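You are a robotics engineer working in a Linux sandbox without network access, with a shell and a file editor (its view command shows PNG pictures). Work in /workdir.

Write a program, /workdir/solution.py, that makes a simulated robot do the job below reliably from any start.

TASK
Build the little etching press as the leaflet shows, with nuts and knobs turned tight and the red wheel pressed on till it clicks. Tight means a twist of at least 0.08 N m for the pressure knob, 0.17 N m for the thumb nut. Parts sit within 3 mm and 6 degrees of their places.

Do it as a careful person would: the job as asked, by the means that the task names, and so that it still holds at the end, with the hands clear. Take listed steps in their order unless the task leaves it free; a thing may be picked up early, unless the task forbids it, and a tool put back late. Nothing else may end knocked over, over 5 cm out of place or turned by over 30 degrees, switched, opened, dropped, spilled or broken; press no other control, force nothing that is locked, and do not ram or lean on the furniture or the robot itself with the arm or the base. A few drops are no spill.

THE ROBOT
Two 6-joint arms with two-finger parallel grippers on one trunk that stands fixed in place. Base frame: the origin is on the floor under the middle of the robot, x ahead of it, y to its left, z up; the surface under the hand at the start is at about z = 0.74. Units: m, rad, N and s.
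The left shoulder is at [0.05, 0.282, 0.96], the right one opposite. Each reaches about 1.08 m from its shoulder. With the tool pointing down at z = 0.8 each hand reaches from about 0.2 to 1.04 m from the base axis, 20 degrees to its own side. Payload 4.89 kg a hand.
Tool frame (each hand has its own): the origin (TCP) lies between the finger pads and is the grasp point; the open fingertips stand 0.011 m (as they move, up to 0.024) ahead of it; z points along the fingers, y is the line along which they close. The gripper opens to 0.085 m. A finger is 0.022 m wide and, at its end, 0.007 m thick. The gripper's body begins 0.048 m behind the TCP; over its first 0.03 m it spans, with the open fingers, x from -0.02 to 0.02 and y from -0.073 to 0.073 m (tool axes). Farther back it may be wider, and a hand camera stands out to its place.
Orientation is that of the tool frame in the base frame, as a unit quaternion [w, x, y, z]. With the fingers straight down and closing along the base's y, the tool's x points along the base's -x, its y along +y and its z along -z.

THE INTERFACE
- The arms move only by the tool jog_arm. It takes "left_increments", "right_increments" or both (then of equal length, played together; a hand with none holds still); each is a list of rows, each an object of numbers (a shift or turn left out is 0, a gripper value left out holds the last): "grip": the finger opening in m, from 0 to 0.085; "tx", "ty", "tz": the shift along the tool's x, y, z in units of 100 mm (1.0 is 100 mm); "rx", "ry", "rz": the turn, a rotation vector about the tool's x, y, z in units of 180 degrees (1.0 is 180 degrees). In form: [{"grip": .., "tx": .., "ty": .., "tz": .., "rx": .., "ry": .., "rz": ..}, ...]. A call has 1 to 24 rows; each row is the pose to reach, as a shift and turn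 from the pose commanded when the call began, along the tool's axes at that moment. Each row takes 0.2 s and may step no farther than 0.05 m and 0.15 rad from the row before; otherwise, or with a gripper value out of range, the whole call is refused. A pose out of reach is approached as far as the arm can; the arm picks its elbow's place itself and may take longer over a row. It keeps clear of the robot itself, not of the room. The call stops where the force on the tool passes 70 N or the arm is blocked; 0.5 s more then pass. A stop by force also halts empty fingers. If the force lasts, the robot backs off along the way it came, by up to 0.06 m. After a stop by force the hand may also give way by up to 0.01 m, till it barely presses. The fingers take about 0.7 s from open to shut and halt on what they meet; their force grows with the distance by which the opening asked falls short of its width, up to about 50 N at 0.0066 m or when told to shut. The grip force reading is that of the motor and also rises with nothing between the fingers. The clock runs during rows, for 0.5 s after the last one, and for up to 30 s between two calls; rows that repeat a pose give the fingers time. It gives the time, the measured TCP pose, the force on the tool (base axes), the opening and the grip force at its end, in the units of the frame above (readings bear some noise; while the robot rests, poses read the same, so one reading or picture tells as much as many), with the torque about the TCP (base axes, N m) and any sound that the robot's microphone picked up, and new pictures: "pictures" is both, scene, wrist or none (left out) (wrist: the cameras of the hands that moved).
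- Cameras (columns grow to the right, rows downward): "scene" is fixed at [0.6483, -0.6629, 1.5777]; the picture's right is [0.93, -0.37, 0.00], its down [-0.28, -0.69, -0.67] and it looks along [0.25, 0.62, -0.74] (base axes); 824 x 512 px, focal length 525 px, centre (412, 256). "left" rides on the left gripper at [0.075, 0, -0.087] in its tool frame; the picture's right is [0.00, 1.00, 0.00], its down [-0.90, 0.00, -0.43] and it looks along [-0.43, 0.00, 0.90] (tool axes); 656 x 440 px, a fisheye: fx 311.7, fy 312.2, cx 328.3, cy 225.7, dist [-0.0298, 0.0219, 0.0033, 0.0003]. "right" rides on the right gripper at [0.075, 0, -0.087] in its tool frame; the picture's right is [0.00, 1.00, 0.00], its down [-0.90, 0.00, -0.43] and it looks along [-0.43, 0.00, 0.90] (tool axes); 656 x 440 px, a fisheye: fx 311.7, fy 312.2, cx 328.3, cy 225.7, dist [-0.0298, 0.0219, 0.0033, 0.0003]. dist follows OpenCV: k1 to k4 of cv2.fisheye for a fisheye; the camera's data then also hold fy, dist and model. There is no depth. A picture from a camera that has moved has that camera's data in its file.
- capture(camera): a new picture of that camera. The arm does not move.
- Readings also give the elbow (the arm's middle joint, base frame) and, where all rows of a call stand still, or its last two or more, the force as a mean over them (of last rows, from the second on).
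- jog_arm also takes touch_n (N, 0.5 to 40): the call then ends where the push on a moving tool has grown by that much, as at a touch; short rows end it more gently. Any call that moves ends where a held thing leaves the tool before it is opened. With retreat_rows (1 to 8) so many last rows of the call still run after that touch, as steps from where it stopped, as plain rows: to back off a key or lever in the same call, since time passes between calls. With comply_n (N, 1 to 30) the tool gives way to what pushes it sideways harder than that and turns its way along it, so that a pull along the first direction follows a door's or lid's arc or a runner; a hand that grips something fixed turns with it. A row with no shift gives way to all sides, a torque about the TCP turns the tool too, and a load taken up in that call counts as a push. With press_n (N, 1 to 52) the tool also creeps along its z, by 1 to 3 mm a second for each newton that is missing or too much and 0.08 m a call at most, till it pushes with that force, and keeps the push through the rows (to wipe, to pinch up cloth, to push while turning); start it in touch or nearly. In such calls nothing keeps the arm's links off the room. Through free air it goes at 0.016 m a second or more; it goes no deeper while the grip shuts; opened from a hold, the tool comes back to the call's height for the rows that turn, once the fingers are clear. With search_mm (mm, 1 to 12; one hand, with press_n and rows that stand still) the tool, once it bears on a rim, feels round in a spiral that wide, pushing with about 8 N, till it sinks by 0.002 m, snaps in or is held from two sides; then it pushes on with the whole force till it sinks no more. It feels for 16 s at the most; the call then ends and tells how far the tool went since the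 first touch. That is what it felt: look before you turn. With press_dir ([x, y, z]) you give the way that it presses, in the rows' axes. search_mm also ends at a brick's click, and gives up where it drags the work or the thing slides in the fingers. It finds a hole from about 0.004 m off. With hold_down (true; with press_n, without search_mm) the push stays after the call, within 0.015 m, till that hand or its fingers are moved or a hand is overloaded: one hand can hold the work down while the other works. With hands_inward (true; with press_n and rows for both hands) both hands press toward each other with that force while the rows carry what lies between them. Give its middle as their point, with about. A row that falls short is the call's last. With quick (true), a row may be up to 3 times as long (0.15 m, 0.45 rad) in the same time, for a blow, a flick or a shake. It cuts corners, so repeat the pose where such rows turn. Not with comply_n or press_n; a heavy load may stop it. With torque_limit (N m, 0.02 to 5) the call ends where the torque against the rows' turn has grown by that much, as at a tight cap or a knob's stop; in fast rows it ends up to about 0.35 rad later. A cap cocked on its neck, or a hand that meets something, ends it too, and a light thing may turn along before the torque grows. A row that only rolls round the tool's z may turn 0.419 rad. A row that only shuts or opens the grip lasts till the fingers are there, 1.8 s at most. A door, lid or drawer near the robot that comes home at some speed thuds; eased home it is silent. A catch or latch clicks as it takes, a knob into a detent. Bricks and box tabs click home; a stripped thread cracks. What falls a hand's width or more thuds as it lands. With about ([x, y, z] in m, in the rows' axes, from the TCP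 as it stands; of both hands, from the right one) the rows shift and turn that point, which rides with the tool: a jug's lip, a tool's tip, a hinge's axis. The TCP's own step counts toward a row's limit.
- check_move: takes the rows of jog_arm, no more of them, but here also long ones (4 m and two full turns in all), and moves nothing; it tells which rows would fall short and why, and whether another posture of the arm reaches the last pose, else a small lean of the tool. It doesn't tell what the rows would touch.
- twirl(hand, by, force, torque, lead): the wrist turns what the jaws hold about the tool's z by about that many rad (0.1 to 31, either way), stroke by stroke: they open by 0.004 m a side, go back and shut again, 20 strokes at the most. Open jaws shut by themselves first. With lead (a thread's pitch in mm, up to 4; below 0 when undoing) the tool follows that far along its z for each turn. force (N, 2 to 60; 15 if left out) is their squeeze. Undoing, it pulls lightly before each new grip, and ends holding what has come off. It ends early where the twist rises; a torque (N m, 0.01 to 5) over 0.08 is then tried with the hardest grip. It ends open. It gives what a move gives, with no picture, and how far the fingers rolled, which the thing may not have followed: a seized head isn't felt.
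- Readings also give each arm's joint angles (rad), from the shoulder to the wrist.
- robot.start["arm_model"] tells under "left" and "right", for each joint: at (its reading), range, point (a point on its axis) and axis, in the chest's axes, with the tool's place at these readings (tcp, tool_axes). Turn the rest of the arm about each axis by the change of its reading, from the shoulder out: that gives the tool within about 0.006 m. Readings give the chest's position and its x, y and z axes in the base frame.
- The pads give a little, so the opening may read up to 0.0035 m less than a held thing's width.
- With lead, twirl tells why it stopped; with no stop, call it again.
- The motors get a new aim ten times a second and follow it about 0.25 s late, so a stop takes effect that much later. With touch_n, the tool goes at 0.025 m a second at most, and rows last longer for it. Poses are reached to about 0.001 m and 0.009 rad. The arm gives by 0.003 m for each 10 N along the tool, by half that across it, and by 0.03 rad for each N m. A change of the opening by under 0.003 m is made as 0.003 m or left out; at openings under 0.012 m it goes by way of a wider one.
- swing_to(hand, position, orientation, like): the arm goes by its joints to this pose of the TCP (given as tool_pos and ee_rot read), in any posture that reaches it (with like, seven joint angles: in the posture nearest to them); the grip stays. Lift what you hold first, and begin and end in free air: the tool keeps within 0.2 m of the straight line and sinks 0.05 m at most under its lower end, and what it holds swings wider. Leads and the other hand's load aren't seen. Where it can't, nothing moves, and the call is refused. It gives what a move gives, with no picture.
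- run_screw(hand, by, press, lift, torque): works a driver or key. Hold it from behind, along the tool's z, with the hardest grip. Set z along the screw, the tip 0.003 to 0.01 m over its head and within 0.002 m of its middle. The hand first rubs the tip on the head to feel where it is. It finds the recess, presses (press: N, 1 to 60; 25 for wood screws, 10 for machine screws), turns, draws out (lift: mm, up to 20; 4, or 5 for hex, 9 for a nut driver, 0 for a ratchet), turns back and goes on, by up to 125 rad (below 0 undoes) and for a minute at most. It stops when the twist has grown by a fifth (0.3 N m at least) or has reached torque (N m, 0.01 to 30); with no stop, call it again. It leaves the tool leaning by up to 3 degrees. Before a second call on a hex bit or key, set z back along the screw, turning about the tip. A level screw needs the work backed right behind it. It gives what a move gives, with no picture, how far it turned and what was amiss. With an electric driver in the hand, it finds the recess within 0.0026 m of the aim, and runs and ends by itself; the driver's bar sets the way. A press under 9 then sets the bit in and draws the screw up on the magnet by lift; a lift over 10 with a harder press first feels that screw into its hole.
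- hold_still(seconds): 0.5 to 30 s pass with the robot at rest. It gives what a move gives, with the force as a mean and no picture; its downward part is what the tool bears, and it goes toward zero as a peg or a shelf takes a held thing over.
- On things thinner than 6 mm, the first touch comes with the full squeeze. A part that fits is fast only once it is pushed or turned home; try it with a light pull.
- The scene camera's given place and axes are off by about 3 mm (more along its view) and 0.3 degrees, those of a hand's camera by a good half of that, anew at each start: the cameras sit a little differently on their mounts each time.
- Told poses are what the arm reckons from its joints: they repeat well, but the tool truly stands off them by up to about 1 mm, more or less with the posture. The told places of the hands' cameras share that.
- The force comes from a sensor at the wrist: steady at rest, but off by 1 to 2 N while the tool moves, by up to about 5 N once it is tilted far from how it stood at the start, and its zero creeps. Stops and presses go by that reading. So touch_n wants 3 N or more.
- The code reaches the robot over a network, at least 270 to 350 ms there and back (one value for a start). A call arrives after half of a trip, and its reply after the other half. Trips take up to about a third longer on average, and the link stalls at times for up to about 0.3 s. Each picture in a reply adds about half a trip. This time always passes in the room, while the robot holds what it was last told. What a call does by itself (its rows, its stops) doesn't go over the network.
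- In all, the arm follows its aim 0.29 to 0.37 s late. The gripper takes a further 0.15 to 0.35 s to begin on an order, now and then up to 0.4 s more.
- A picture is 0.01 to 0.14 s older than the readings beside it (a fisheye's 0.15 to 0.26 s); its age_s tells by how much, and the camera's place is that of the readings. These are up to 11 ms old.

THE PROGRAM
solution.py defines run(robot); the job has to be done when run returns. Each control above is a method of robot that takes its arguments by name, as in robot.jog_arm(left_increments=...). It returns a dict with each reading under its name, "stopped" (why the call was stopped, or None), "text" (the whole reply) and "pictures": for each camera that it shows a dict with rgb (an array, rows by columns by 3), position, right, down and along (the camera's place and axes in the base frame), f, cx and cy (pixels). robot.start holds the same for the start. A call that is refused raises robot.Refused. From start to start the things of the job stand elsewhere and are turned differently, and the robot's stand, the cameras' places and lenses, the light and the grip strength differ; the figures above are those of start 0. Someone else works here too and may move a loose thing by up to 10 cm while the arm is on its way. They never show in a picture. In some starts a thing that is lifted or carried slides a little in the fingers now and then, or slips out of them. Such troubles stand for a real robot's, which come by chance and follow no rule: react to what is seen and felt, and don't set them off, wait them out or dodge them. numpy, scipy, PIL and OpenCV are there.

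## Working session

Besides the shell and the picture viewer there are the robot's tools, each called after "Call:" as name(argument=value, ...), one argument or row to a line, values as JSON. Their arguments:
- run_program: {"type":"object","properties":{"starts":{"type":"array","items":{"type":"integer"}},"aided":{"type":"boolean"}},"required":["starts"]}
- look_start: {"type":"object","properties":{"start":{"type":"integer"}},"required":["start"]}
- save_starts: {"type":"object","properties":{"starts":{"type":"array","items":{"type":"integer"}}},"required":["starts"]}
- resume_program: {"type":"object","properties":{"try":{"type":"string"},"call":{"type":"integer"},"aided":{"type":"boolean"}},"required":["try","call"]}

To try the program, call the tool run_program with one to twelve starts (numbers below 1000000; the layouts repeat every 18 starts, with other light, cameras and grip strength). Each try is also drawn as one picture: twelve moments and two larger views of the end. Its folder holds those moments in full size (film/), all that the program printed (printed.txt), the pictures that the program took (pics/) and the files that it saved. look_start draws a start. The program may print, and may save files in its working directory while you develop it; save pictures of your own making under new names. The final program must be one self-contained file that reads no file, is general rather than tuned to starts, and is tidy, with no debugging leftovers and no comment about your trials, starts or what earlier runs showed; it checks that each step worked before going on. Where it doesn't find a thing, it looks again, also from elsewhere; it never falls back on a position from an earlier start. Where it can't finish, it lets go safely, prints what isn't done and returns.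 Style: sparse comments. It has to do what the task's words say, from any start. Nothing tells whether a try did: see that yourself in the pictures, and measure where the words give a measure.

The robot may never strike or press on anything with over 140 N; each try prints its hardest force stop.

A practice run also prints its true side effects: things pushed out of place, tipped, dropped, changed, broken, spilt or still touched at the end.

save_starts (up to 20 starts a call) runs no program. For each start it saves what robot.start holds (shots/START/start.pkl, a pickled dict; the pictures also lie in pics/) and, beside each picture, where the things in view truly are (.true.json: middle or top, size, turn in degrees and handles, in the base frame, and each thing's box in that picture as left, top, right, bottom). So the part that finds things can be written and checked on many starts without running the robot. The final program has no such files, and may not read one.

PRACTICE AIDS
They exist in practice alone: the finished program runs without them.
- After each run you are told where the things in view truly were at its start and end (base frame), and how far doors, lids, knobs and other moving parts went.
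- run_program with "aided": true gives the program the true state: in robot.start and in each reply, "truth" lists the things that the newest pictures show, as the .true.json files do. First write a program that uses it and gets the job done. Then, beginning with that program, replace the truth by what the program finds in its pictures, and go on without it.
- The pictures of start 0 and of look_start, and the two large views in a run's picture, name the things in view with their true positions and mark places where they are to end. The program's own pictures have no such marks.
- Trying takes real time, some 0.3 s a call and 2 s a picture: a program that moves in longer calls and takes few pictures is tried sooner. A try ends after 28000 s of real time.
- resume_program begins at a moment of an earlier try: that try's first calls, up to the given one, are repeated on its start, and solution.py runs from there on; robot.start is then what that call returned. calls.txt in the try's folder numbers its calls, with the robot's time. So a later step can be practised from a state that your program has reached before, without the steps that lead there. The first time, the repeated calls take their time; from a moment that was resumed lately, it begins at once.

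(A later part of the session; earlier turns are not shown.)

```bash
cd /workdir/src; cat f_find.py g_bench.py
```

```text
# ---------------------------------------------------------------- finding things

PLATE_HEIGHT = 0.761


def blueness(rgb):
    return (rgb[..., 2] - rgb[..., 0]) / (rgb[..., 2] + rgb[..., 0] + 20)


def spot_press(views):
    """The pose of the blue base plate, from where the views see blue at its height; None if they don't."""
    cell = 3 * MM
    ground = np.stack(np.meshgrid(np.arange(0.5, 1.15, cell), np.arange(-0.5, 0.5, cell), [PLATE_HEIGHT],
                                  indexing="ij"), -1)[:, :, 0]
    seen, blue = 0, 0
    for view in views:
        uv = view.project(ground)
        shown, shade = view.shows(uv), blueness(view.colours(uv))
        seen, blue = seen + shown, blue + (shown & (shade > np.median(shade[shown]) + 0.18))
    mask = ((seen > 1) & (blue > 0.7 * seen)).astype(np.uint8)
    for operation, size in ((cv2.MORPH_CLOSE, 3), (cv2.MORPH_OPEN, 7)):
        mask = cv2.morphologyEx(mask, operation, np.ones((size, size), np.uint8))
    labels = cv2.connectedComponents(mask)[1]
    points = ground[(labels == np.bincount(labels.ravel(), (blue * mask).ravel()).argmax()) & (mask > 0)]
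    if len(points) * cell ** 2 < 0.012:
        return None
    yaw = min(range(-45, 46), key=lambda a: np.ptp(points @ turn(Z, a), axis=0)[:2].prod())
    local = points @ turn(Z, yaw)
    T = pose(turn(Z, yaw) @ (local.min(0) + local.max(0)) / 2, turn(Z, yaw))
    starts = [shifted(T, np.array([x, y, 0]) * MM) for x in (-16, -8, 0, 8) for y in (-10, 0, 10)]
    views = sorted(views, key=lambda view: np.linalg.norm(view.eye - T[:3, 3] + 0.1 * X))
    freedom = twist((X, Y), (Z,), 6, 2)
    T = max((fit(views[:4], BASE, S, freedom, reaches=(8, 6, 3), step=8 * MM) for S in starts), key=lambda f: f[1])[0]
    return fit(views[:10], BASE, T, np.vstack([twist((X, Y), (Z,), 1, 0.3), twist((Z,), (), 0.3)]), None, (4, 3), 4 * MM)[0]


# Brightness, warmth and greenness beside the board's wood, and how much each varies.
TINTS = {"grey": ((-0.38, -0.29, -0.05), (0.25, 0.07, 0.04)), "steel": ((-0.1, -0.28, -0.04), (0.6, 0.12, 0.05)),
         "cream": ((0.18, -0.12, 0.0), (0.25, 0.06, 0.03)), "brass": ((-0.35, 0.62, 0.19), (0.7, 0.33, 0.09)),
         "blue": ((-0.6, -0.8, -0.01), (0.5, 0.25, 0.08)), "brown": ((-0.95, 0.1, -0.1), (0.35, 0.16, 0.06)),
         "black": ((-1.3, -0.24, -0.05), (0.5, 0.2, 0.06)), "red": ((-1.0, 0.85, -0.4), (0.7, 0.35, 0.16)),
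         "slate": ((-0.55, -0.1, -0.01), (0.5, 0.25, 0.08))}
TABLE_TINT = (0.17, -0.27, -0.04)
PIXEL, CELL, LEVEL, RIM = 1.3 * MM, 2 * MM, 3 * MM, 56
TO_TINT = np.array([(1 / 3, 1, -0.5), (1 / 3, 0, 1), (1 / 3, -1, -0.5)], np.float32)


def tint(rgb):
    return np.log(rgb + 8) @ TO_TINT


def likeness(tints, rgb, look):
    usual, spread = np.array(TINTS[look], np.float32)
    off = tints - usual
    if look == "cream":  # bright enough to clip: such a channel may stand for any higher value
        channels = off @ np.linalg.inv(TO_TINT)
        off = np.where(rgb > 250, channels.max(-1, keepdims=True), channels) @ TO_TINT
    return 1 / (1 + ((off / spread) ** 2).sum(-1) ** 2 / 4)


def wood_tint(view, B):
    """The tint that the board's wood has in this picture."""
    ground = patch((-260, 140), 560, 0)[::89] * MM
    floor = floor_under(ground)
    uv = view.project(apply(B, ground + np.outer(floor, Z)))
    tints = tint(view.colours(uv)) - np.outer(floor == TABLE_TOP, TABLE_TINT)
    return np.median(tints[view.shows(uv)], 0).astype(np.float32)


class Evidence:
    """How well the views agree, for each place and height over the bench, on a level edge or on a colour."""

    def __init__(self, views, B, known):
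        self.xs, self.ys = np.arange(-0.27, 0.2, CELL), np.arange(-0.56, 0.56, CELL)
        self.ground = np.stack(np.meshgrid(self.xs, self.ys, [0], indexing="ij"), -1)[:, :, 0]
        self.maps, self.layer = [], functools.lru_cache(100)(self.sum_up)
        for view in views:
            eye = apply(inverse(B), view.eye)
            axes = [np.arange(max(-0.39, 1.2 * (a[0] - e) - 0.02), min(0.39, 1.5 * (a[-1] - e) + 0.02), PIXEL, np.float32)
                    for a, e in zip((self.xs, self.ys), eye)]
            square = np.stack(np.meshgrid(*axes, np.float32([0]), indexing="ij"), -1)[:, :, 0]
            uv = np.vstack([view.project(apply(B, strip + eye * [1, 1, 0])) for strip in np.array_split(square, 8)])
            rgb, weight = view.colours(uv), view.shows(uv) * (1 + dot(square, square) / float(eye[2]) ** 2) ** -1.5
            rays = apply(inverse(B), known.outline(view, None, 1.5 * MM)[0]) - eye
            cells = np.rint((rays[:, :2] * eye[2] / -rays[:, 2:] - square[0, 0, :2]) / PIXEL).astype(int)
            fresh = np.ones(weight.shape, np.uint8)
            fresh[tuple(cells[((cells >= 0) & (cells < fresh.shape)).all(1)].T)] = 0
            fresh = cv2.erode(fresh, np.ones((3, 3), np.uint8))
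            dx, dy = (cv2.Sobel(rgb, -1, k, 1 - k, scale=1 / 8) for k in (0, 1))
            xx, xy, yy = dot(dx, dx), dot(dx, dy), dot(dy, dy)
            power = [np.sqrt(np.abs(xx * s * s - 2 * xy * s * c + yy * c * c))
                     for c, s, _ in np.float32([turn(Z, 22.5 * k)[:, 0] for k in range(8)])]
            clear = (np.maximum(power[k] - 1.5 * power[k - 4] - 1, 0) * fresh for k in range(8))
            tints = tint(rgb) - wood_tint(view, B)
            maps = {"seen": 1, **{k: cv2.blur(c / (c + 5), (2, 2)) for k, c in enumerate(clear)},
                    **{look: likeness(tints, rgb, look) for look in TINTS}}
            self.maps.append((eye, square[0, 0, :2].copy(),
                              {key: np.pad((m * weight * 255).astype(np.uint8), 1) for key, m in maps.items()}))

    def sum_up(self, key, level):
        total = np.zeros((len(self.xs), len(self.ys)), np.float32)
        for eye, corner, maps in self.maps:
            i, j = (np.rint(((a - e) * eye[2] / (eye[2] - level * LEVEL) - c) / PIXEL + 1.5).astype(int)
                    for a, e, c in zip((self.xs, self.ys), eye, corner))
            total += maps[key].take(i, 0, mode="clip").take(j, 1, mode="clip")
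        return total if key == "seen" else np.pad(total / (self.layer("seen", level) + 100) * 255, RIM).astype(np.uint8)

    def match(self, points, keys):
        """The mean evidence at these points, for each shift of them over the bench."""
        score = np.zeros((len(self.xs), len(self.ys)), np.uint16)
        for (i, j, level), key in zip(np.rint(points / [CELL, CELL, LEVEL] + [RIM, RIM, 0]).astype(int), keys):
            score += self.layer(key, level)[i:i + len(self.xs), j:j + len(self.ys)]
        return score * np.float32(1 / 255 / len(points))

    def floors(self, kind, reach, tops):
        """The heights at which a part may lie, each with how likely that is at each place."""
        ground = self.ground.reshape(-1, 3)
        inside = -Shape([box((-205, 145), 400, 900, "wood")]).distance(ground)
        racks = (RESTS.distance(ground) < 0.07) & kind.racked
        found = [(TABLE_TOP, (inside < 0) * (0.7 if reach > 0.04 else 1)), (BOARD_TOP, (inside > -5 * MM) & ~racks),
                 (RACK_TOP, racks) if kind.racked else (-16.5 * MM, ((inside < 6 * MM) & (inside > -reach)) * 0.85)]
        for height in np.unique(np.rint(tops[:, 2] / 0.005)) * 0.005:
            cells = np.rint((tops[np.abs(tops[:, 2] - height) < 0.0025] - ground[0]) / CELL).astype(int)[:, :2]
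            beside = np.ones(self.ground.shape[:2], np.uint8)
            beside[tuple(np.clip(cells, 0, np.array(beside.shape) - 1).T)] = 0
            found.append((height, (cv2.distanceTransform(beside, cv2.DIST_L2, 3) * CELL < reach * 0.7) * 0.8))
        return [(height, allowed.reshape(self.ground.shape[:2])) for height, allowed in found]

    def guesses(self, kind, rest, tops):
        """The likeliest poses, in the board's frame, of a kind that lies in this way: on the bench, or on these points."""
        T, yaws, points, tangents, spots, looks = rest
        reach, found = np.hypot(*points.T[:2]).max(), []
        for height, allowed in self.floors(kind, reach, tops):
            best, best_yaw = np.zeros((2,) + allowed.shape, np.float32)
            for yaw in yaws:
                S = pose(Z * height, turn(Z, yaw))
                ways = np.rint((np.degrees(np.arctan2(tangents[:, 1], tangents[:, 0])) + yaw) / 22.5).astype(int) % 8
                first, second = (self.match(apply(S, points[half]), ways[half]) for half in (slice(22), slice(22, 44)))
                score = np.sqrt(first * second) * (self.match(apply(S, spots), looks) + 0.1) ** 2
                best_yaw[score > best] = yaw
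                best = np.maximum(best, score)
            best = (best * allowed).astype(np.float32)
            around = np.ones((int(reach / CELL / 4) * 2 + 3,) * 2, np.uint8)
            found += [(best[i, j], pose(self.ground[i, j] + Z * height, turn(Z, best_yaw[i, j])) @ T)
                      for i, j in np.argwhere((best == cv2.dilate(best, around)) & (best > 0.02))]
        return (T for _, T in sorted(found, key=lambda f: -f[0]))


@functools.lru_cache(maxsize=None)
def rests_of(kind):
    """Each way that a kind may lie: its pose, the turns that tell apart, and what shows from above."""
    found = []
    for up in kind.ups:
        R = align(unit(up), Z)
        T = pose(-(R @ kind.middle) * [1, 1, 0] - Z * (kind.skin @ R[2]).min(), R)
        shape, eye = kind.shape.at(T), Z * 0.4
        points, tangents = shape.edges(eye, MM)
        level = shape.showing(eye, points, tangents) & (np.abs(tangents[:, 2]) < 0.8)
        halves = [np.nonzero(level & (np.abs(tangents[:, :2]).argmax(1) == k))[0] for k in (0, 1)]
        keep = np.concatenate([half[np.linspace(0, len(half) - 1, 22).astype(int)] for half in halves])
        rays = unit(np.random.default_rng(0).uniform(*np.percentile(points, (0, 100), 0), (200, 3)) - eye)
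        depth, solid, _ = shape.cast(eye, rays)
        hit = np.nonzero((depth < 8) & np.isin(shape.look[solid], list(TINTS)))[0][:20]
        spots = eye + rays[hit] * depth[hit, None]
        sunk = spots * [1, 1, 0] + np.outer(spots[:, 2] * np.linspace(0.1, 1, len(hit)), Z)
        spots = np.where(shape.distance(sunk)[:, None] < -3 * MM, sunk, spots)
        same = [a for a in (15, 180, 360) if np.abs(kind.alike[:, :3, :3] - R.T @ turn(Z, a) @ R).max((1, 2)).min() < 0.01]
        step = np.degrees(3 * MM / np.hypot(*points.T[:2]).max())
        yaws = np.linspace(0, same[0], 1 if same[0] == 15 else int(same[0] / step / 2 + 1) * 2, endpoint=False)
        found.append((T, yaws, points[keep], tangents[keep], spots, shape.look[solid[hit]]))
    return found


def best_views(views, point, count):
    """The nearest views of a point, all from the same camera."""
    shown = sorted((v for v in views if v.shows(v.project(point[None]))[0]), key=lambda v: np.linalg.norm(v.eye - point))
    return [view for view in shown if view.camera == shown[0].camera][:count]


def refit(views, kind, T, freedom, others, reaches=(8, 4, 3)):
    """Fits a part, turning it about its middle."""
    middle = pose(apply(T, kind.middle))
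    step = np.clip(kind.size / 24, 1.2 * MM, 4 * MM)
    M, support = fit(views, kind.shape.at(inverse(middle) @ T), middle, freedom, others, reaches, step)
    return M @ inverse(middle) @ T, support


def backing(views, part, others):
    """How well the views bear out each point of a part's edges, and the mean of that across its weakest way."""
    middle = pose(part.middle)
    found = measure(views, part.shape.at(inverse(middle)), middle, others, 3, 1.5 * MM)
    if not found:
        return np.zeros(1), 0.0
    (place, weight), J = edge_peaks(*found[:2]), found[2][:, :2]
    edges = (weight * np.exp(-place ** 2 / 2)).max(1)
    return edges, np.linalg.eigvals(np.linalg.solve(J.T @ J + np.eye(2), (J.T * edges) @ J)).real.min()


def judge(views, part, others, B):
    """How well the edges bear a part out, whether its colours do, and how much speaks for it in all."""
    shape, samples = part.shape, []
    points = apply(part.T, part.kind.skin[::len(part.kind.skin) // 500 + 1]) * 0.85 + part.middle * 0.15
    for view in views:
        rays, uv = unit(points - view.eye), view.project(points)
        depth, solid, _ = shape.cast(view.eye, rays)
        seen = (depth < others.cast(view.eye, rays)[0]) & (depth < 8) & view.shows(uv)
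        rgb = view.colours(uv)[seen]
        samples.append((shape.look[solid[seen]], rgb, tint(rgb) - wood_tint(view, B)))
    looks, rgb, tints = (np.concatenate(a) for a in zip(*samples))
    shown = sorted((look for look in TINTS if (looks == look).sum() > 5), key=lambda look: -(looks == look).sum())
    colours = np.array([likeness(tints, rgb, look)[looks == look].mean() for look in shown])
    if not len(colours):
        return 0.0, False, 0.0
    edges, weakest = backing(views, part, others)
    total = (edges - 0.17).sum() / len(views) * (1 + (colours - 0.35).sum())
    return min(edges.mean(), 2 * weakest), colours[0] > 0.48 and colours.min() > 0.17, total


def floor_under(points):
    """The height of the board or the table under points in the board's frame."""
    return np.where(BOARD.distance(points * [1, 1, 0] + Z * BOARD_TOP) < 0.1 * MM, BOARD_TOP, TABLE_TOP)


def drop_under(points, others):
    """How far each point stands over what lies beneath it. What towers over a point doesn't count."""
    eye = points.mean(0) + 5 * Z
    drop = others.cast(eye, unit(points - eye))[0] - np.linalg.norm(points - eye, axis=1)
    return np.where(drop < -0.025, 1.0, drop)


TIPS = [turn(Z, way) @ X * np.radians(degrees) for degrees in (2, 4, 7, 11, 16, 22) for way in range(0, 360, 30)]


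def settle(views, part, others):
    """Fits a part that rests flat or, where the ground is uneven, may have tipped."""
    kind, skin = part.kind, part.kind.skin[::len(part.kind.skin) // 400 + 1]
    flat = np.vstack([twist((X, Y), (Z,), 2.5, 4), twist((Z,), (), 0.2)])
    tipped = twist((X, Y, Z), (X, Y, Z), 1.5, np.degrees(3 * MM / kind.size))

    def let_down(tip):
        T = turned(part.T, spin(tip), part.middle)
        return shifted(T, -Z * drop_under(apply(T, skin), others).min())

    level, support = refit(views, kind, part.T, flat, others)
    fits, points = [(support + 0.03, level)], apply(part.T, skin)
    if np.ptp(points[:, 2] - drop_under(points, others)) > 2 * MM or gap(let_down(0 * X), part.T)[0] > 2 * MM:
        lowest = min([0 * X] + TIPS, key=lambda tip: apply(let_down(tip), kind.middle)[2])
        for share in (0, 0.5, 1) if lowest.any() else (0,):
            T, support = refit(views[:4], kind, let_down(lowest * share), flat, others, (8, 4))
            if support > 0.17:
                fits.append(refit(views, kind, T, tipped, others, (6, 4, 3))[::-1])
    part.T = max(fits, key=lambda f: f[0])[1]


def rival(view, part, others):
    """Another way of lying on its spot that a close view bears out better than a part's own, or None."""
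    kind = part.kind
    ground = part.middle * [1, 1, 0] + Z * apply(part.T, kind.skin)[:, 2].min()
    poses = [pose(ground, turn(Z, yaw)) @ T for T, yaws, *_ in rests_of(kind)
             for yaw in np.arange(0, yaws[-1] + 1, 15 if kind.size < 0.06 else 6)]
    fits = [refit([view], kind, T, twist((X, Y), (Z,), 3, 6), others, (12, 6, 3))[0] for T in poses]
    own, *edges = (backing([view], Part(kind, T), others)[0] for T in [part.T] + fits)
    T, best = max(zip(fits, edges), key=lambda f: (f[1] - 0.25).sum())
    note("rival", own.mean(), best.mean(), ((best - 0.25).sum() - (own - 0.25).sum()) / len(own), Part(kind, T).side_up)
    return T if best.mean() > 0.33 and (best - 0.25).sum() > (own - 0.225).sum() else None


def flat_tops(shape):
    """Points on those upper faces of a shape that are wide enough for a dropped part to stay on."""
    faces = [Shape([s]).skin(4 * MM) for s in shape.solids if not s[0] and np.sort(s[3])[1] > 5 * MM]
    points = np.vstack([p[p[:, 2] > p[:, 2].max() - MM] for p in faces])
    return points[(points[:, 2] < 0.08) & (shape.distance(points + Z * 0.003) > 0)]


def clashes(part, shape):
    return shape.near(part.middle, part.kind.size).distance(apply(part.T, part.kind.core)).min() < -0.5 * MM


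def find_parts(views, B, kinds, known):
    """Finds a part for each of these kinds beside what is known, the clearest first. B is the board's frame."""
    scenery, solid = known + FURNITURE.at(B), known + (RESTS + KEEP_OUT).at(B)
    evidence = Evidence(views, B, scenery)
    tops = flat_tops((known + RESTS.at(B)).at(inverse(B))) if len(kinds) < 4 else np.zeros((0, 3))
    guesses = {kind: [(evidence.guesses(kind, rest, tops), rest[1][-1] > 180) for rest in rests_of(kind)]
               for kind in set(kinds)}
    del evidence.layer, evidence
    missing, tried, found = list(kinds), [], []

    def weigh(part):
        best, others = best_views(views, part.middle, 6), scenery.near(part.middle, 0.2)
        if len(best) < 2:
            return 0.0
        settle(best, part, others)
        tried.append((*judge(best, part, others, B), part))
        return tried[-1][0]

    for more, enough in ((1, 0.45), (2, 0.35), (4, 0.3), (6, 0.27), (8, 0.25)):
        for kind in dict.fromkeys(missing):
            for poses, sided in guesses[kind]:
                free = (part for part in (Part(kind, B @ T) for T in poses) if not clashes(part, solid))
                for part in itertools.islice(free, missing.count(kind) + more):
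                    other_way = Part(kind, turned(part.T, turn(Z, 180), part.middle))
                    if weigh(part) > 0.22 and sided:
                        weigh(other_way)
        rivals = []
        for edges, coloured, _, part in sorted(tried, key=lambda t: -t[2]):
            if part.kind in missing and coloured and not any(clashes(part, shape) for shape in rivals + [solid]):
                rivals.append(part.shape)
                if edges > enough:
                    missing.remove(part.kind)
                    found.append(part)
                    solid += part.shape
                    note("found", part.kind.name, enough, edges, apply(inverse(B), part.middle) / MM, angle(part.T[:3, 2], Z))
    return found


# ---------------------------------------------------------------- the bench

class Bench:
    """The arms, the board (B), the press (P) and the parts, as far as they are known."""

    def __init__(self, robot):
        self.B, self.P, self.parts, self.surveys = None, None, [], 0
        self.arms = [Arm(robot, name) for name in ("left", "right")]

    def loose(self, kind=None):
        return [part for part in self.parts if not part.built and kind in (None, part.kind)]

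    def press(self, *without):
        return sum((part.shape for part in self.parts if part.built and part not in without), BASE.at(self.P))

    def things(self, *without):
        return sum((p.shape for p in self.loose() if p not in without), FURNITURE.at(self.B) + self.press(*without))

    def room(self, *without):
        if self.B is None:
            return Room(Shape([box((560, 1500), 900, (700, 915), "rack")]))
        return Room(self.things(*without) + KEEP_OUT.at(self.B))

    def travel(self, arm, goal, opening=None, look=False):
        """Takes the hand to a pose through free air."""
        if goal is None:
            raise Trouble("a place is out of reach")
        opening = arm.opening if opening is None else opening
        width = opening if arm.part is None else arm.width
        room = self.room(arm.part)
        if not arm.part and opening > arm.opening and room.clearance(arm.aim, opening) < 3 * MM:
            lift(arm, Z * 0.03)
        path = route(arm, room, goal, width, 0.04 if arm.part is None else 0.03)
        stopped = arm.follow(path + [goal] * (2 if look else 0), None if arm.part else opening, look)
        if stopped:
            raise Trouble(f"the {arm.name} arm was {stopped}")
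        return arm.view() if look else None

    def park(self, arm):
        rest = pose((0.42, -0.56 * arm.side, 1.02), DOWN)
        if gap(arm.T, rest)[0] > 0.02:
            self.travel(arm, rest)

    def other(self, arm):
        return self.arms[self.arms[0] is arm]

    def go(self, arm, goal, opening=None, look=False):
        self.park(self.other(arm))
        return self.travel(arm, goal, opening, look)

    def survey(self):
        """Pictures of the whole work area from above; each survey takes them from other places."""
        views, R = [], turn(Z, (0, 30, -30)[self.surveys % 3]) @ DOWN
        for arm, ys in zip(self.arms, ((0.40, 0.24, 0.08), (-0.40, -0.24, -0.08))):
            spots = [(x, y + stagger - 0.04 * (self.surveys % 2))
                     for x, stagger, order in ((0.63, -0.03, 1), (0.73, 0.03, -1), (0.82, 0, 1)) for y in ys[::order]]
            shots = [self.go(arm, arm.drawn_in(pose((x, y, 0.965), R)), WIDE_OPEN, True) for x, y in spots]
            views += shots if self.surveys else arm.calibrate(shots)
        self.surveys += 1
        return views

    def take_stock(self, kinds, step):
        """Surveys the bench till a loose part of each of these kinds is known, three times at the most."""
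        for _ in range(3):
            views = self.survey()
            if self.B is None:
                self.B = self.P = spot_press(views)
                if self.B is None:
                    continue
            self.parts = [part for part in self.parts if part.built or self.still_there(views, part)]
            missing = collections.Counter(kinds) - collections.Counter(part.kind for part in self.loose())
            if missing:
                known = sum((part.shape for part in self.loose()), self.press())
                self.parts += find_parts(views, self.B, list(missing.elements()), known)
            if len(self.loose(step.kind)) < kinds.count(step.kind):
                self.look_in_seat(views, step)
            note("stock", len(self.loose()), len(kinds), [k.name for k in missing] if len(missing) < 6 else "", survey=views)
            if len(self.loose()) >= len(kinds):
                return

    def still_there(self, views, part):
        views, others = best_views(views, part.middle, 6), self.things(part).near(part.middle, 0.2)
        if len(views) < 2:
            return False
        settle(views, part, others)
        edges, coloured, _ = judge(views, part, others, self.B)
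        return coloured and edges > 0.4

    def look_in_seat(self, views, step):
        """Looks whether a missing part has dropped into its seat."""
        part = Part(step.kind, self.P @ step.seat)
        views, others = best_views(views, part.middle, 5), self.things()
        if len(views) > 1 and not clashes(part, others):
            part.T = refit(views, part.kind, self.sight(views, part) @ step.seat, step.play, others)[0]
            edges, coloured, _ = judge(views, part, others, self.B)
            note("in seat", edges, coloured, (inverse(self.P) @ part.T)[:3, 3] / MM)
            if coloured and edges > 0.3:
                part.way = self.P[:3, :3] @ step.way
                self.parts.append(part)

    def sight(self, views, part):
        """The pose of the press as these views show it around a part. Follows the press if it has slid."""
        centre = pose(part.middle)
        shape = self.press(part).at(inverse(centre))
        slight = np.vstack([twist((X, Y, Z), (Z,), 0.7, 0.15), twist((), (X, Y), 0, 0.1)])
        T, support = fit(views, shape, centre, slight, part.shape, (5, 3))
        if support < 0.35:
            starts = [shifted(centre, np.array([x, y, 0]) * MM) for x in (-6, 0, 6, 12) for y in (-6, 0, 6)]
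            found = [fit(views, shape, S, twist((X, Y), (Z,), 3, 1.5), part.shape, (8, 5, 3), 4 * MM) for S in starts]
            S, better = max(found, key=lambda f: f[1])
            note("press lost", support, better, (S[:3, 3] - centre[:3, 3]) / MM)
            if better > support + 0.12:
                self.follow_press(S @ inverse(centre) @ self.P, 1)
                return self.P
        note("press", support, (T[:3, 3] - centre[:3, 3]) / MM, np.degrees(rotvec(T[:3, :3])), (self.P[:3, 3] - self.B[:3, 3]) / MM)
        seen = T @ inverse(centre) @ self.P
        if support > 0.35:
            self.follow_press(seen, 0.4)
        return seen

    def follow_press(self, seen, share):
        """Lets the known press slide on the board, by a share of the way to where it is seen."""
        yaw = rotvec(seen[:3, :3] @ self.P[:3, :3].T) * Z
        P = nudge(self.P, share * np.r_[(seen - self.P)[:3, 3] * [1, 1, 0], yaw])
        for part in self.parts:
            if part.built:
                part.T = P @ inverse(self.P) @ part.T
        self.P = P

    def free_places(self, part, rest):
        """For the spots on the board with the most room, the best first: the poses in which a part can lie there."""
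        spots = np.array([(x, y, -12) for x in range(-190, 0, 10) for y in range(-380, 380, 10)]) * MM
        others = Shape(s for s in self.things(part).solids if s[4] not in ("table", "wood")).at(inverse(self.B))
        beside_press = np.maximum(-spots[:, 0] - 0.06, np.abs(spots[:, 1]) - 0.11)
        room = np.minimum(others.distance(spots + Z * 0.004), beside_press * 0.7)
        rim = np.minimum(spots[:, 0] + 0.205, 0.4 - np.abs(spots[:, 1]))
        worth = np.minimum(room, 0.075) + np.minimum(rim, 0.045) - 0.02 * np.abs(spots[:, 1])
        skin, spins = part.kind.shape.skin(9 * MM), part.kind.alike[::len(part.kind.alike) // 12 or 1]
        for _ in range(4):
            best = spots[worth.argmax()]
            worth[np.linalg.norm(spots - best, axis=1) < 0.06] = -np.inf
            poses = [pose(best, turn(Z, yaw)) @ rest for yaw in range(0, 360, 30)]
            yield [self.B @ T @ S for T in poses if others.distance(apply(T, skin)).min() > 0.01
                   and floor_under(apply(T, skin)).min() == BOARD_TOP for S in spins]
```

```bash
cd /workdir/src; cat h_hand.py i_screw.py
```

```text
# ---------------------------------------------------------------- taking and leaving parts

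def close_on(arm, part, grip, width):
    """Goes straight to a part that lies ahead of the open hand and shuts the fingers on it, or else backs out."""
    hand, start, opening = part.T @ grip, arm.aim, arm.opening
    ahead = unit(start[:3, 3] - hand[:3, 3])
    path = arm.line(shifted(hand, ahead * min(0.02, gap(start, hand)[0]))) + [hand]
    for _ in range(2):
        if not arm.follow(path, touch_n=8) or gap(arm.T, hand)[0] < 2.5 * MM:
            break
        path = arm.line(hand)
    else:
        arm.move(start, 0.02)
        raise Trouble("the fingers met something on their way to it")
    arm.grip(width - 0.01 if part.kind.racked else 0)
    note("closed", arm.width / MM, width / MM, (arm.T[:3, 3] - hand[:3, 3]) / MM, arm.force)
    if not -3.5 * MM < arm.width - width < 2.5 * MM:
        arm.grip(opening)
        arm.move(start, 0.02)
        raise Trouble("the fingers did not take it as they should")
    missed = (inverse(hand) @ arm.T)[:3, 3] * [1, 0, 1]
    arm.part, part.grip, part.width = part, grip @ pose(missed), width


def confirm(bench, part, view):
    """Corrects a part's pose by a view from just above it. Raises if it doesn't lie as planned for."""
    kind, planned, others = part.kind, part.T, bench.things(part).near(part.middle, 0.25)
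    T, support = refit([view], kind, planned, twist((X, Y), (Z,), 2, 2), others)
    seen = Part(kind, T)
    support = min(support, 2 * backing([view], seen, others)[1])
    note("hover", part.kind.name, support, (T[:3, 3] - planned[:3, 3]) / MM, np.degrees(gap(T, planned)[1]), view=view, shapes=[part.kind.shape.at(T)], others=bench.things(part))
    if len(kind.ups) > 1 and kind is not FRAME and (support < 0.5 or not part.ready):
        other = rival(view, seen, others)
        if other is not None:
            part.T = other
            raise Mistaken("it lies otherwise than it seemed")
    if support > 0.24 and gap(T, planned)[0] < 5 * MM:
        part.T = T
    elif support > 0.4:
        part.T = T
        raise Mistaken("it lies a little off")
    elif not part.doubted:
        part.doubted = True
        raise Trouble("it is not where it was")


def pick(bench, part, plan):
    arm, visit = plan.arm, plan.visits[0]
    view = bench.go(arm, shifted(visit.T @ plan.grip, visit.way), visit.opening, look=True)
    part.T = visit.T
    confirm(bench, part, view)
    part.origin, part.planned = visit._replace(T=part.T), plan.grip
    arm.move(shifted(part.T @ plan.grip, visit.way))
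    close_on(arm, part, plan.grip, plan.width)
    lift(arm, visit.way)


def lift(arm, way):
    """Draws the hand out in a straight line."""
    stopped = arm.move(shifted(arm.aim, way), 0.015)
    if stopped:
        raise Trouble(f"the {arm.name} arm was {stopped}")


def holds(arm):
    return arm.part is not None and arm.width > arm.part.width - 5 * MM


def measure_grip(bench, arm, view):
    """Measures how the part sits in the fingers."""
    part, (x, y, z) = arm.part, view.tool[:3, :3].T
    if not holds(arm):
        raise Trouble("it slipped out of the fingers")
    centre, others = pose(view.tool[:3, 3] + z * 0.01), bench.things(part)
    guess = inverse(centre) @ view.tool @ inverse(part.grip)
    shape, freedom = part.kind.shape.at(guess), np.vstack([twist((x, z), (y,), 1.5, 2), twist((y,), (x, z), 0.4, 0.3)])
    slides = [np.zeros(6)] + [np.r_[(a * x + b * z) * 0.004, c * y * 0.12]
                              for a, b, c in itertools.product((-1, 0, 1), (0, 1, 2), (-1, 0, 1)) if (a + b + c) % 2]
    found = [fit([view], shape, nudge(centre, s), freedom, others, (8, 4, 3), 1.5 * MM) for s in slides]
    T, support = max(found, key=lambda f: f[1] + 0.06 * (f is found[0]))
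    part.T = (T if support > 0.2 else centre) @ guess
    part.grip = inverse(part.T) @ view.tool
    note("held", support, found[0][1], (T[:3, 3] - centre[:3, 3]) @ view.tool[:3, :3] / MM, np.degrees(rotvec(T[:3, :3])) @ view.tool[:3, :3], view=view, shapes=[part.shape])


def still_suits(bench, arm, visit):
    """Whether the hand can leave its part there with the grip that it now has."""
    part = arm.part
    far, wide = gap(part.planned, part.grip)
    stop = Stop([visit.T], visit.way, (visit.opening - part.width,), -0.5 * MM)
    return far < 2.5 * MM and wide < 0.05 or bool(
        plan_grip([arm], bench.room(part), part.kind, (part.grip[None], np.array([part.width]), 0), [stop]))


def bring(bench, arm, visit):
    """Takes the held part to just outside its way in, and measures the grip. Gives the view from there."""
    outside = shifted(visit.T @ arm.part.grip, visit.way + unit(visit.way) * 0.012)
    view = bench.go(arm, arm.drawn_in(outside), look=True)
    measure_grip(bench, arm, view)
    return view


def lower(arm, seat, way, slack=2.2 * MM):
    """Brings the held part home along its way, feeling round where it catches. Tells whether it got there."""
    hand, out = seat @ arm.part.grip, unit(way)
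    arm.move(shifted(hand, way))
    left, searches = np.linalg.norm(way), [3, 4]
    for _ in range(9):
        ahead = (arm.aim[:3, 3] - hand[:3, 3]) @ out
        stopped = arm.move(shifted(arm.aim, -out * (ahead + 0.004)), 0.01, touch_n=12 if arm.part.kind.size > 0.05 else 8)
        before, left = left, (arm.T[:3, 3] - hand[:3, 3]) @ out
        note("lowered", stopped and stopped[30:70], (arm.T[:3, 3] - hand[:3, 3]) / MM, arm.force, arm.torque)
        if not holds(arm):
            raise Trouble("it slipped out of the fingers")
        if left < slack:
            return True
        if "blocked" in (stopped or ""):
            break
        if before - left < 1.5 * MM:
            if not searches:
                break
            arm.press(-out, 10, search_mm=searches.pop(0))
            note("searched", (arm.T[:3, 3] - hand[:3, 3]) / MM, arm.force, arm.reply["stopped"])
    lift(arm, way - out * left)
    return False


def wag(arm):
    """Swings the far end of a long part to and fro while tipping it down, so that it drops between its guides."""
    start, pivot = arm.aim, apply(arm.aim, Z * tip_of(arm.width))
    far = unit((apply(arm.aim @ inverse(arm.part.grip), arm.part.kind.middle) - pivot) * [1, 1, 0])
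    yaws = 1.8 * np.sin(np.linspace(0, 3 * np.pi, 19))
    path = [turned(start, turn(Z, yaw) @ turn(np.cross(Z, far), 0.7 + 0.1 * k), pivot) for k, yaw in enumerate(yaws)]
    arm.follow(path + path[-1:])
    note("wagged", (arm.T - start)[:3, 3] / MM, np.degrees(rotvec(arm.T[:3, :3] @ start[:3, :3].T)), arm.force, arm.torque)


def release(arm, visit):
    part, arm.part = arm.part, None
    part.T, part.way, part.doubted = arm.T @ inverse(part.grip), visit.way, False
    arm.grip(visit.opening)
    arm.move(shifted(arm.aim, visit.way), 0.02)


def set_down(bench, arm, visit):
    """Leaves the held part on the bench."""
    part = arm.part
    for slack in (2.2, 5, 12):
        part.grip = part.planned
        bring(bench, arm, visit)
        if not still_suits(bench, arm, visit):
            part.grip = part.planned
        if lower(arm, visit.T, visit.way, slack * MM):
            release(arm, visit)
            part.T = shifted(part.T, Z * (visit.T[2, 3] - part.T[2, 3]))
            return
    raise Trouble("it cannot be set down")


# ---------------------------------------------------------------- turning nuts and knobs

class Stroke:
    """A grip on a nut or knob, and the angles between which the hand can turn with it."""

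    def __init__(self, arm, grip, width, first, last):
        self.arm, self.grip, self.width, self.first, self.last = arm, grip, width, first, last
        self.loose, self.upright = width + 0.009, grip[2, 2] < -0.995

    def hand(self, seat, degrees):
        return seat @ pose(R=turn(Z, degrees)) @ self.grip

    def path(self, seat, start, end, step, lead=0.0):
        return [self.hand(shifted(seat, Z * lead * (a - start) / 360), a)
                for a in np.linspace(start, end, int(abs(end - start) / step) + 2)[1:]]

    def angle(self, seat):
        """Where in its sweep the hand stands."""
        middle = (self.first + self.last) / 2
        return middle + np.degrees(rotvec(self.arm.T[:3, :3] @ self.hand(seat, middle)[:3, :3].T))[2]

    def go_back(self, seat, closing=None):
        """Opens the fingers and turns back to the start of the sweep."""
        back = self.path(seat, self.angle(seat), self.first, 24 if self.upright else 16)
        self.arm.follow([self.arm.aim] + back + back[-1:] * 2, self.loose, closing=closing, quick=True)

    def twist(self, seat):
        """How hard the thread resists the hand, about its own axis."""
        return (self.arm.torque + np.cross(self.arm.T[:3, 3] - seat[:3, 3], self.arm.force))[2]


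def plan_stroke(arms, room, kind, seat):
    """The arm and grip with the best sweep about a seat, or None."""
    grips, widths, costs = grips_of(kind)
    angles = np.arange(-360, 361, 10)
    spins = np.array([seat @ pose(R=turn(Z, a)) for a in angles])

    def longest(ok):
        runs = [list(run) for good, run in itertools.groupby(range(len(ok)), lambda k: ok[k]) if good]
        run = max(runs, key=len, default=[0])
        extra = max(0, len(run) - 31) // 2
        return run[extra:extra + 31]

    def worth(option):
        return option[0] + 40 / len(longest(option[3]))

    options = []
    for arm, g in itertools.product(arms, np.nonzero((grips[:, 2, 2] < -0.75) & (costs < MAKESHIFT))[0]):
        ease = strain(arm, spins @ grips[g], Z * 0.02)
        roll = np.abs(arm.joints_for(spins @ grips[g])[:, 5])
        off_axis = np.linalg.norm(grips[g][:2, 3]) / 0.01
        options.append([costs[g] + off_axis + 0.3 * ease.min(), arm, g, np.isfinite(ease) & (roll < 2.7), False])
    for _ in range(60):
        best = min(options, key=worth)
        _, arm, g, ok, checked = best
        run = longest(ok)
        if len(run) < 5:
            break
        if checked:
            return Stroke(arm, grips[g], widths[g], angles[run[-1]], angles[run[0]])
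        for k in np.nonzero(ok[:36])[0]:
            if min(room.clearance(spins[k] @ grips[g], widths[g] + more) for more in (0, 0.009)) < 1.3 * MM:
                ok[k::36] = False
        best[4] = True
    return None


def tighten(stroke, seat, torque):
    """Turns on in small steps with the hardest grip. Gives the turns made, and whether the twist came up to this torque.

    A twist counts only by as much as it drops when the fingers let go."""
    arm = stroke.arm
    stroke.go_back(seat)
    zero, tight = stroke.twist(seat), False
    for degrees in np.arange(stroke.first - 3, stroke.last, -3.5)[:18]:
        if arm.opening:
            arm.grip(0)
        arm.follow([stroke.hand(seat, degrees)] * 2)
        loaded = stroke.twist(seat)
        note("tighten", stroke.first - degrees, loaded - zero, arm.force, arm.reply.get("heard"))
        if loaded - zero > torque:
            arm.grip(stroke.loose)
            zero = stroke.twist(seat)
            note("let go", loaded - zero, arm.force)
            tight = loaded - zero > 0.9 * torque
            if tight:
                break
    return (stroke.first - degrees) / 360, tight


def screw_down(bench, part, step):
    """Turns down a nut or knob that stands on its thread. Gives the arm that did it, and whether it came tight."""
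    stroke = plan_stroke(bench.arms, bench.room(part), part.kind, bench.P @ step.home)
    if stroke is None:
        raise Trouble("no hand can turn it")
    arm, height = stroke.arm, (inverse(bench.P) @ part.T)[2, 3] - step.home[2, 3]
    standing = shifted(step.home, Z * height)
    note("stroke plan", arm.name, angle(stroke.grip[:3, 2], -Z), stroke.grip[:3, 3] / MM, stroke.first, stroke.last)
    view = bench.go(arm, arm.drawn_in(shifted(stroke.hand(bench.P @ standing, stroke.first), Z * 0.03)), stroke.loose, True)
    guess = bench.sight([view], part) @ standing
    seat, support = refit([view], part.kind, guess, twist((X, Y), (), 0.7), bench.things(part), (5, 3))
    note("standing", support, (seat[:3, 3] - guess[:3, 3]) / MM, view=view, shapes=[part.kind.shape.at(seat)], others=bench.things(part))
    seat = pose((seat if support > 0.3 else guess)[:3, 3], bench.P[:3, :3])
    arm.move(shifted(stroke.hand(seat, stroke.first), Z * 0.02))
    arm.move(stroke.hand(seat, stroke.first), 0.015, touch_n=8)
    turns, tight = height / step.pitch, False
    while turns > -3 and not tight:
        stroke.go_back(seat, stroke.width - 0.0055)
        lead, pace = step.pitch * (turns > 0), 24 if stroke.upright else 11
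        free_to = max(stroke.last, stroke.first - 360 * max(0, turns - 0.1))
        path = stroke.path(seat, stroke.first, free_to, pace, lead)
        if free_to > stroke.last:
            path += stroke.path(shifted(seat, Z * lead * (free_to - stroke.first) / 360), free_to, stroke.last, 7, lead)
        stopped = arm.follow(path, torque_limit=0.1, quick=True)
        done = max(stroke.first - stroke.angle(seat), 20) / 360
        turns, seat = turns - done, shifted(seat, -Z * lead * done)
        note("stroke", turns, arm.width / MM, arm.force, stroke.twist(seat), stopped and stopped[30:70], arm.reply.get("heard"))
        if stopped and turns < 0.6:
            done, tight = tighten(stroke, seat, step.torque)
            turns -= done
    arm.grip(stroke.loose)
    arm.move(shifted(arm.aim, Z * 0.025), 0.02)
    return arm, tight
```

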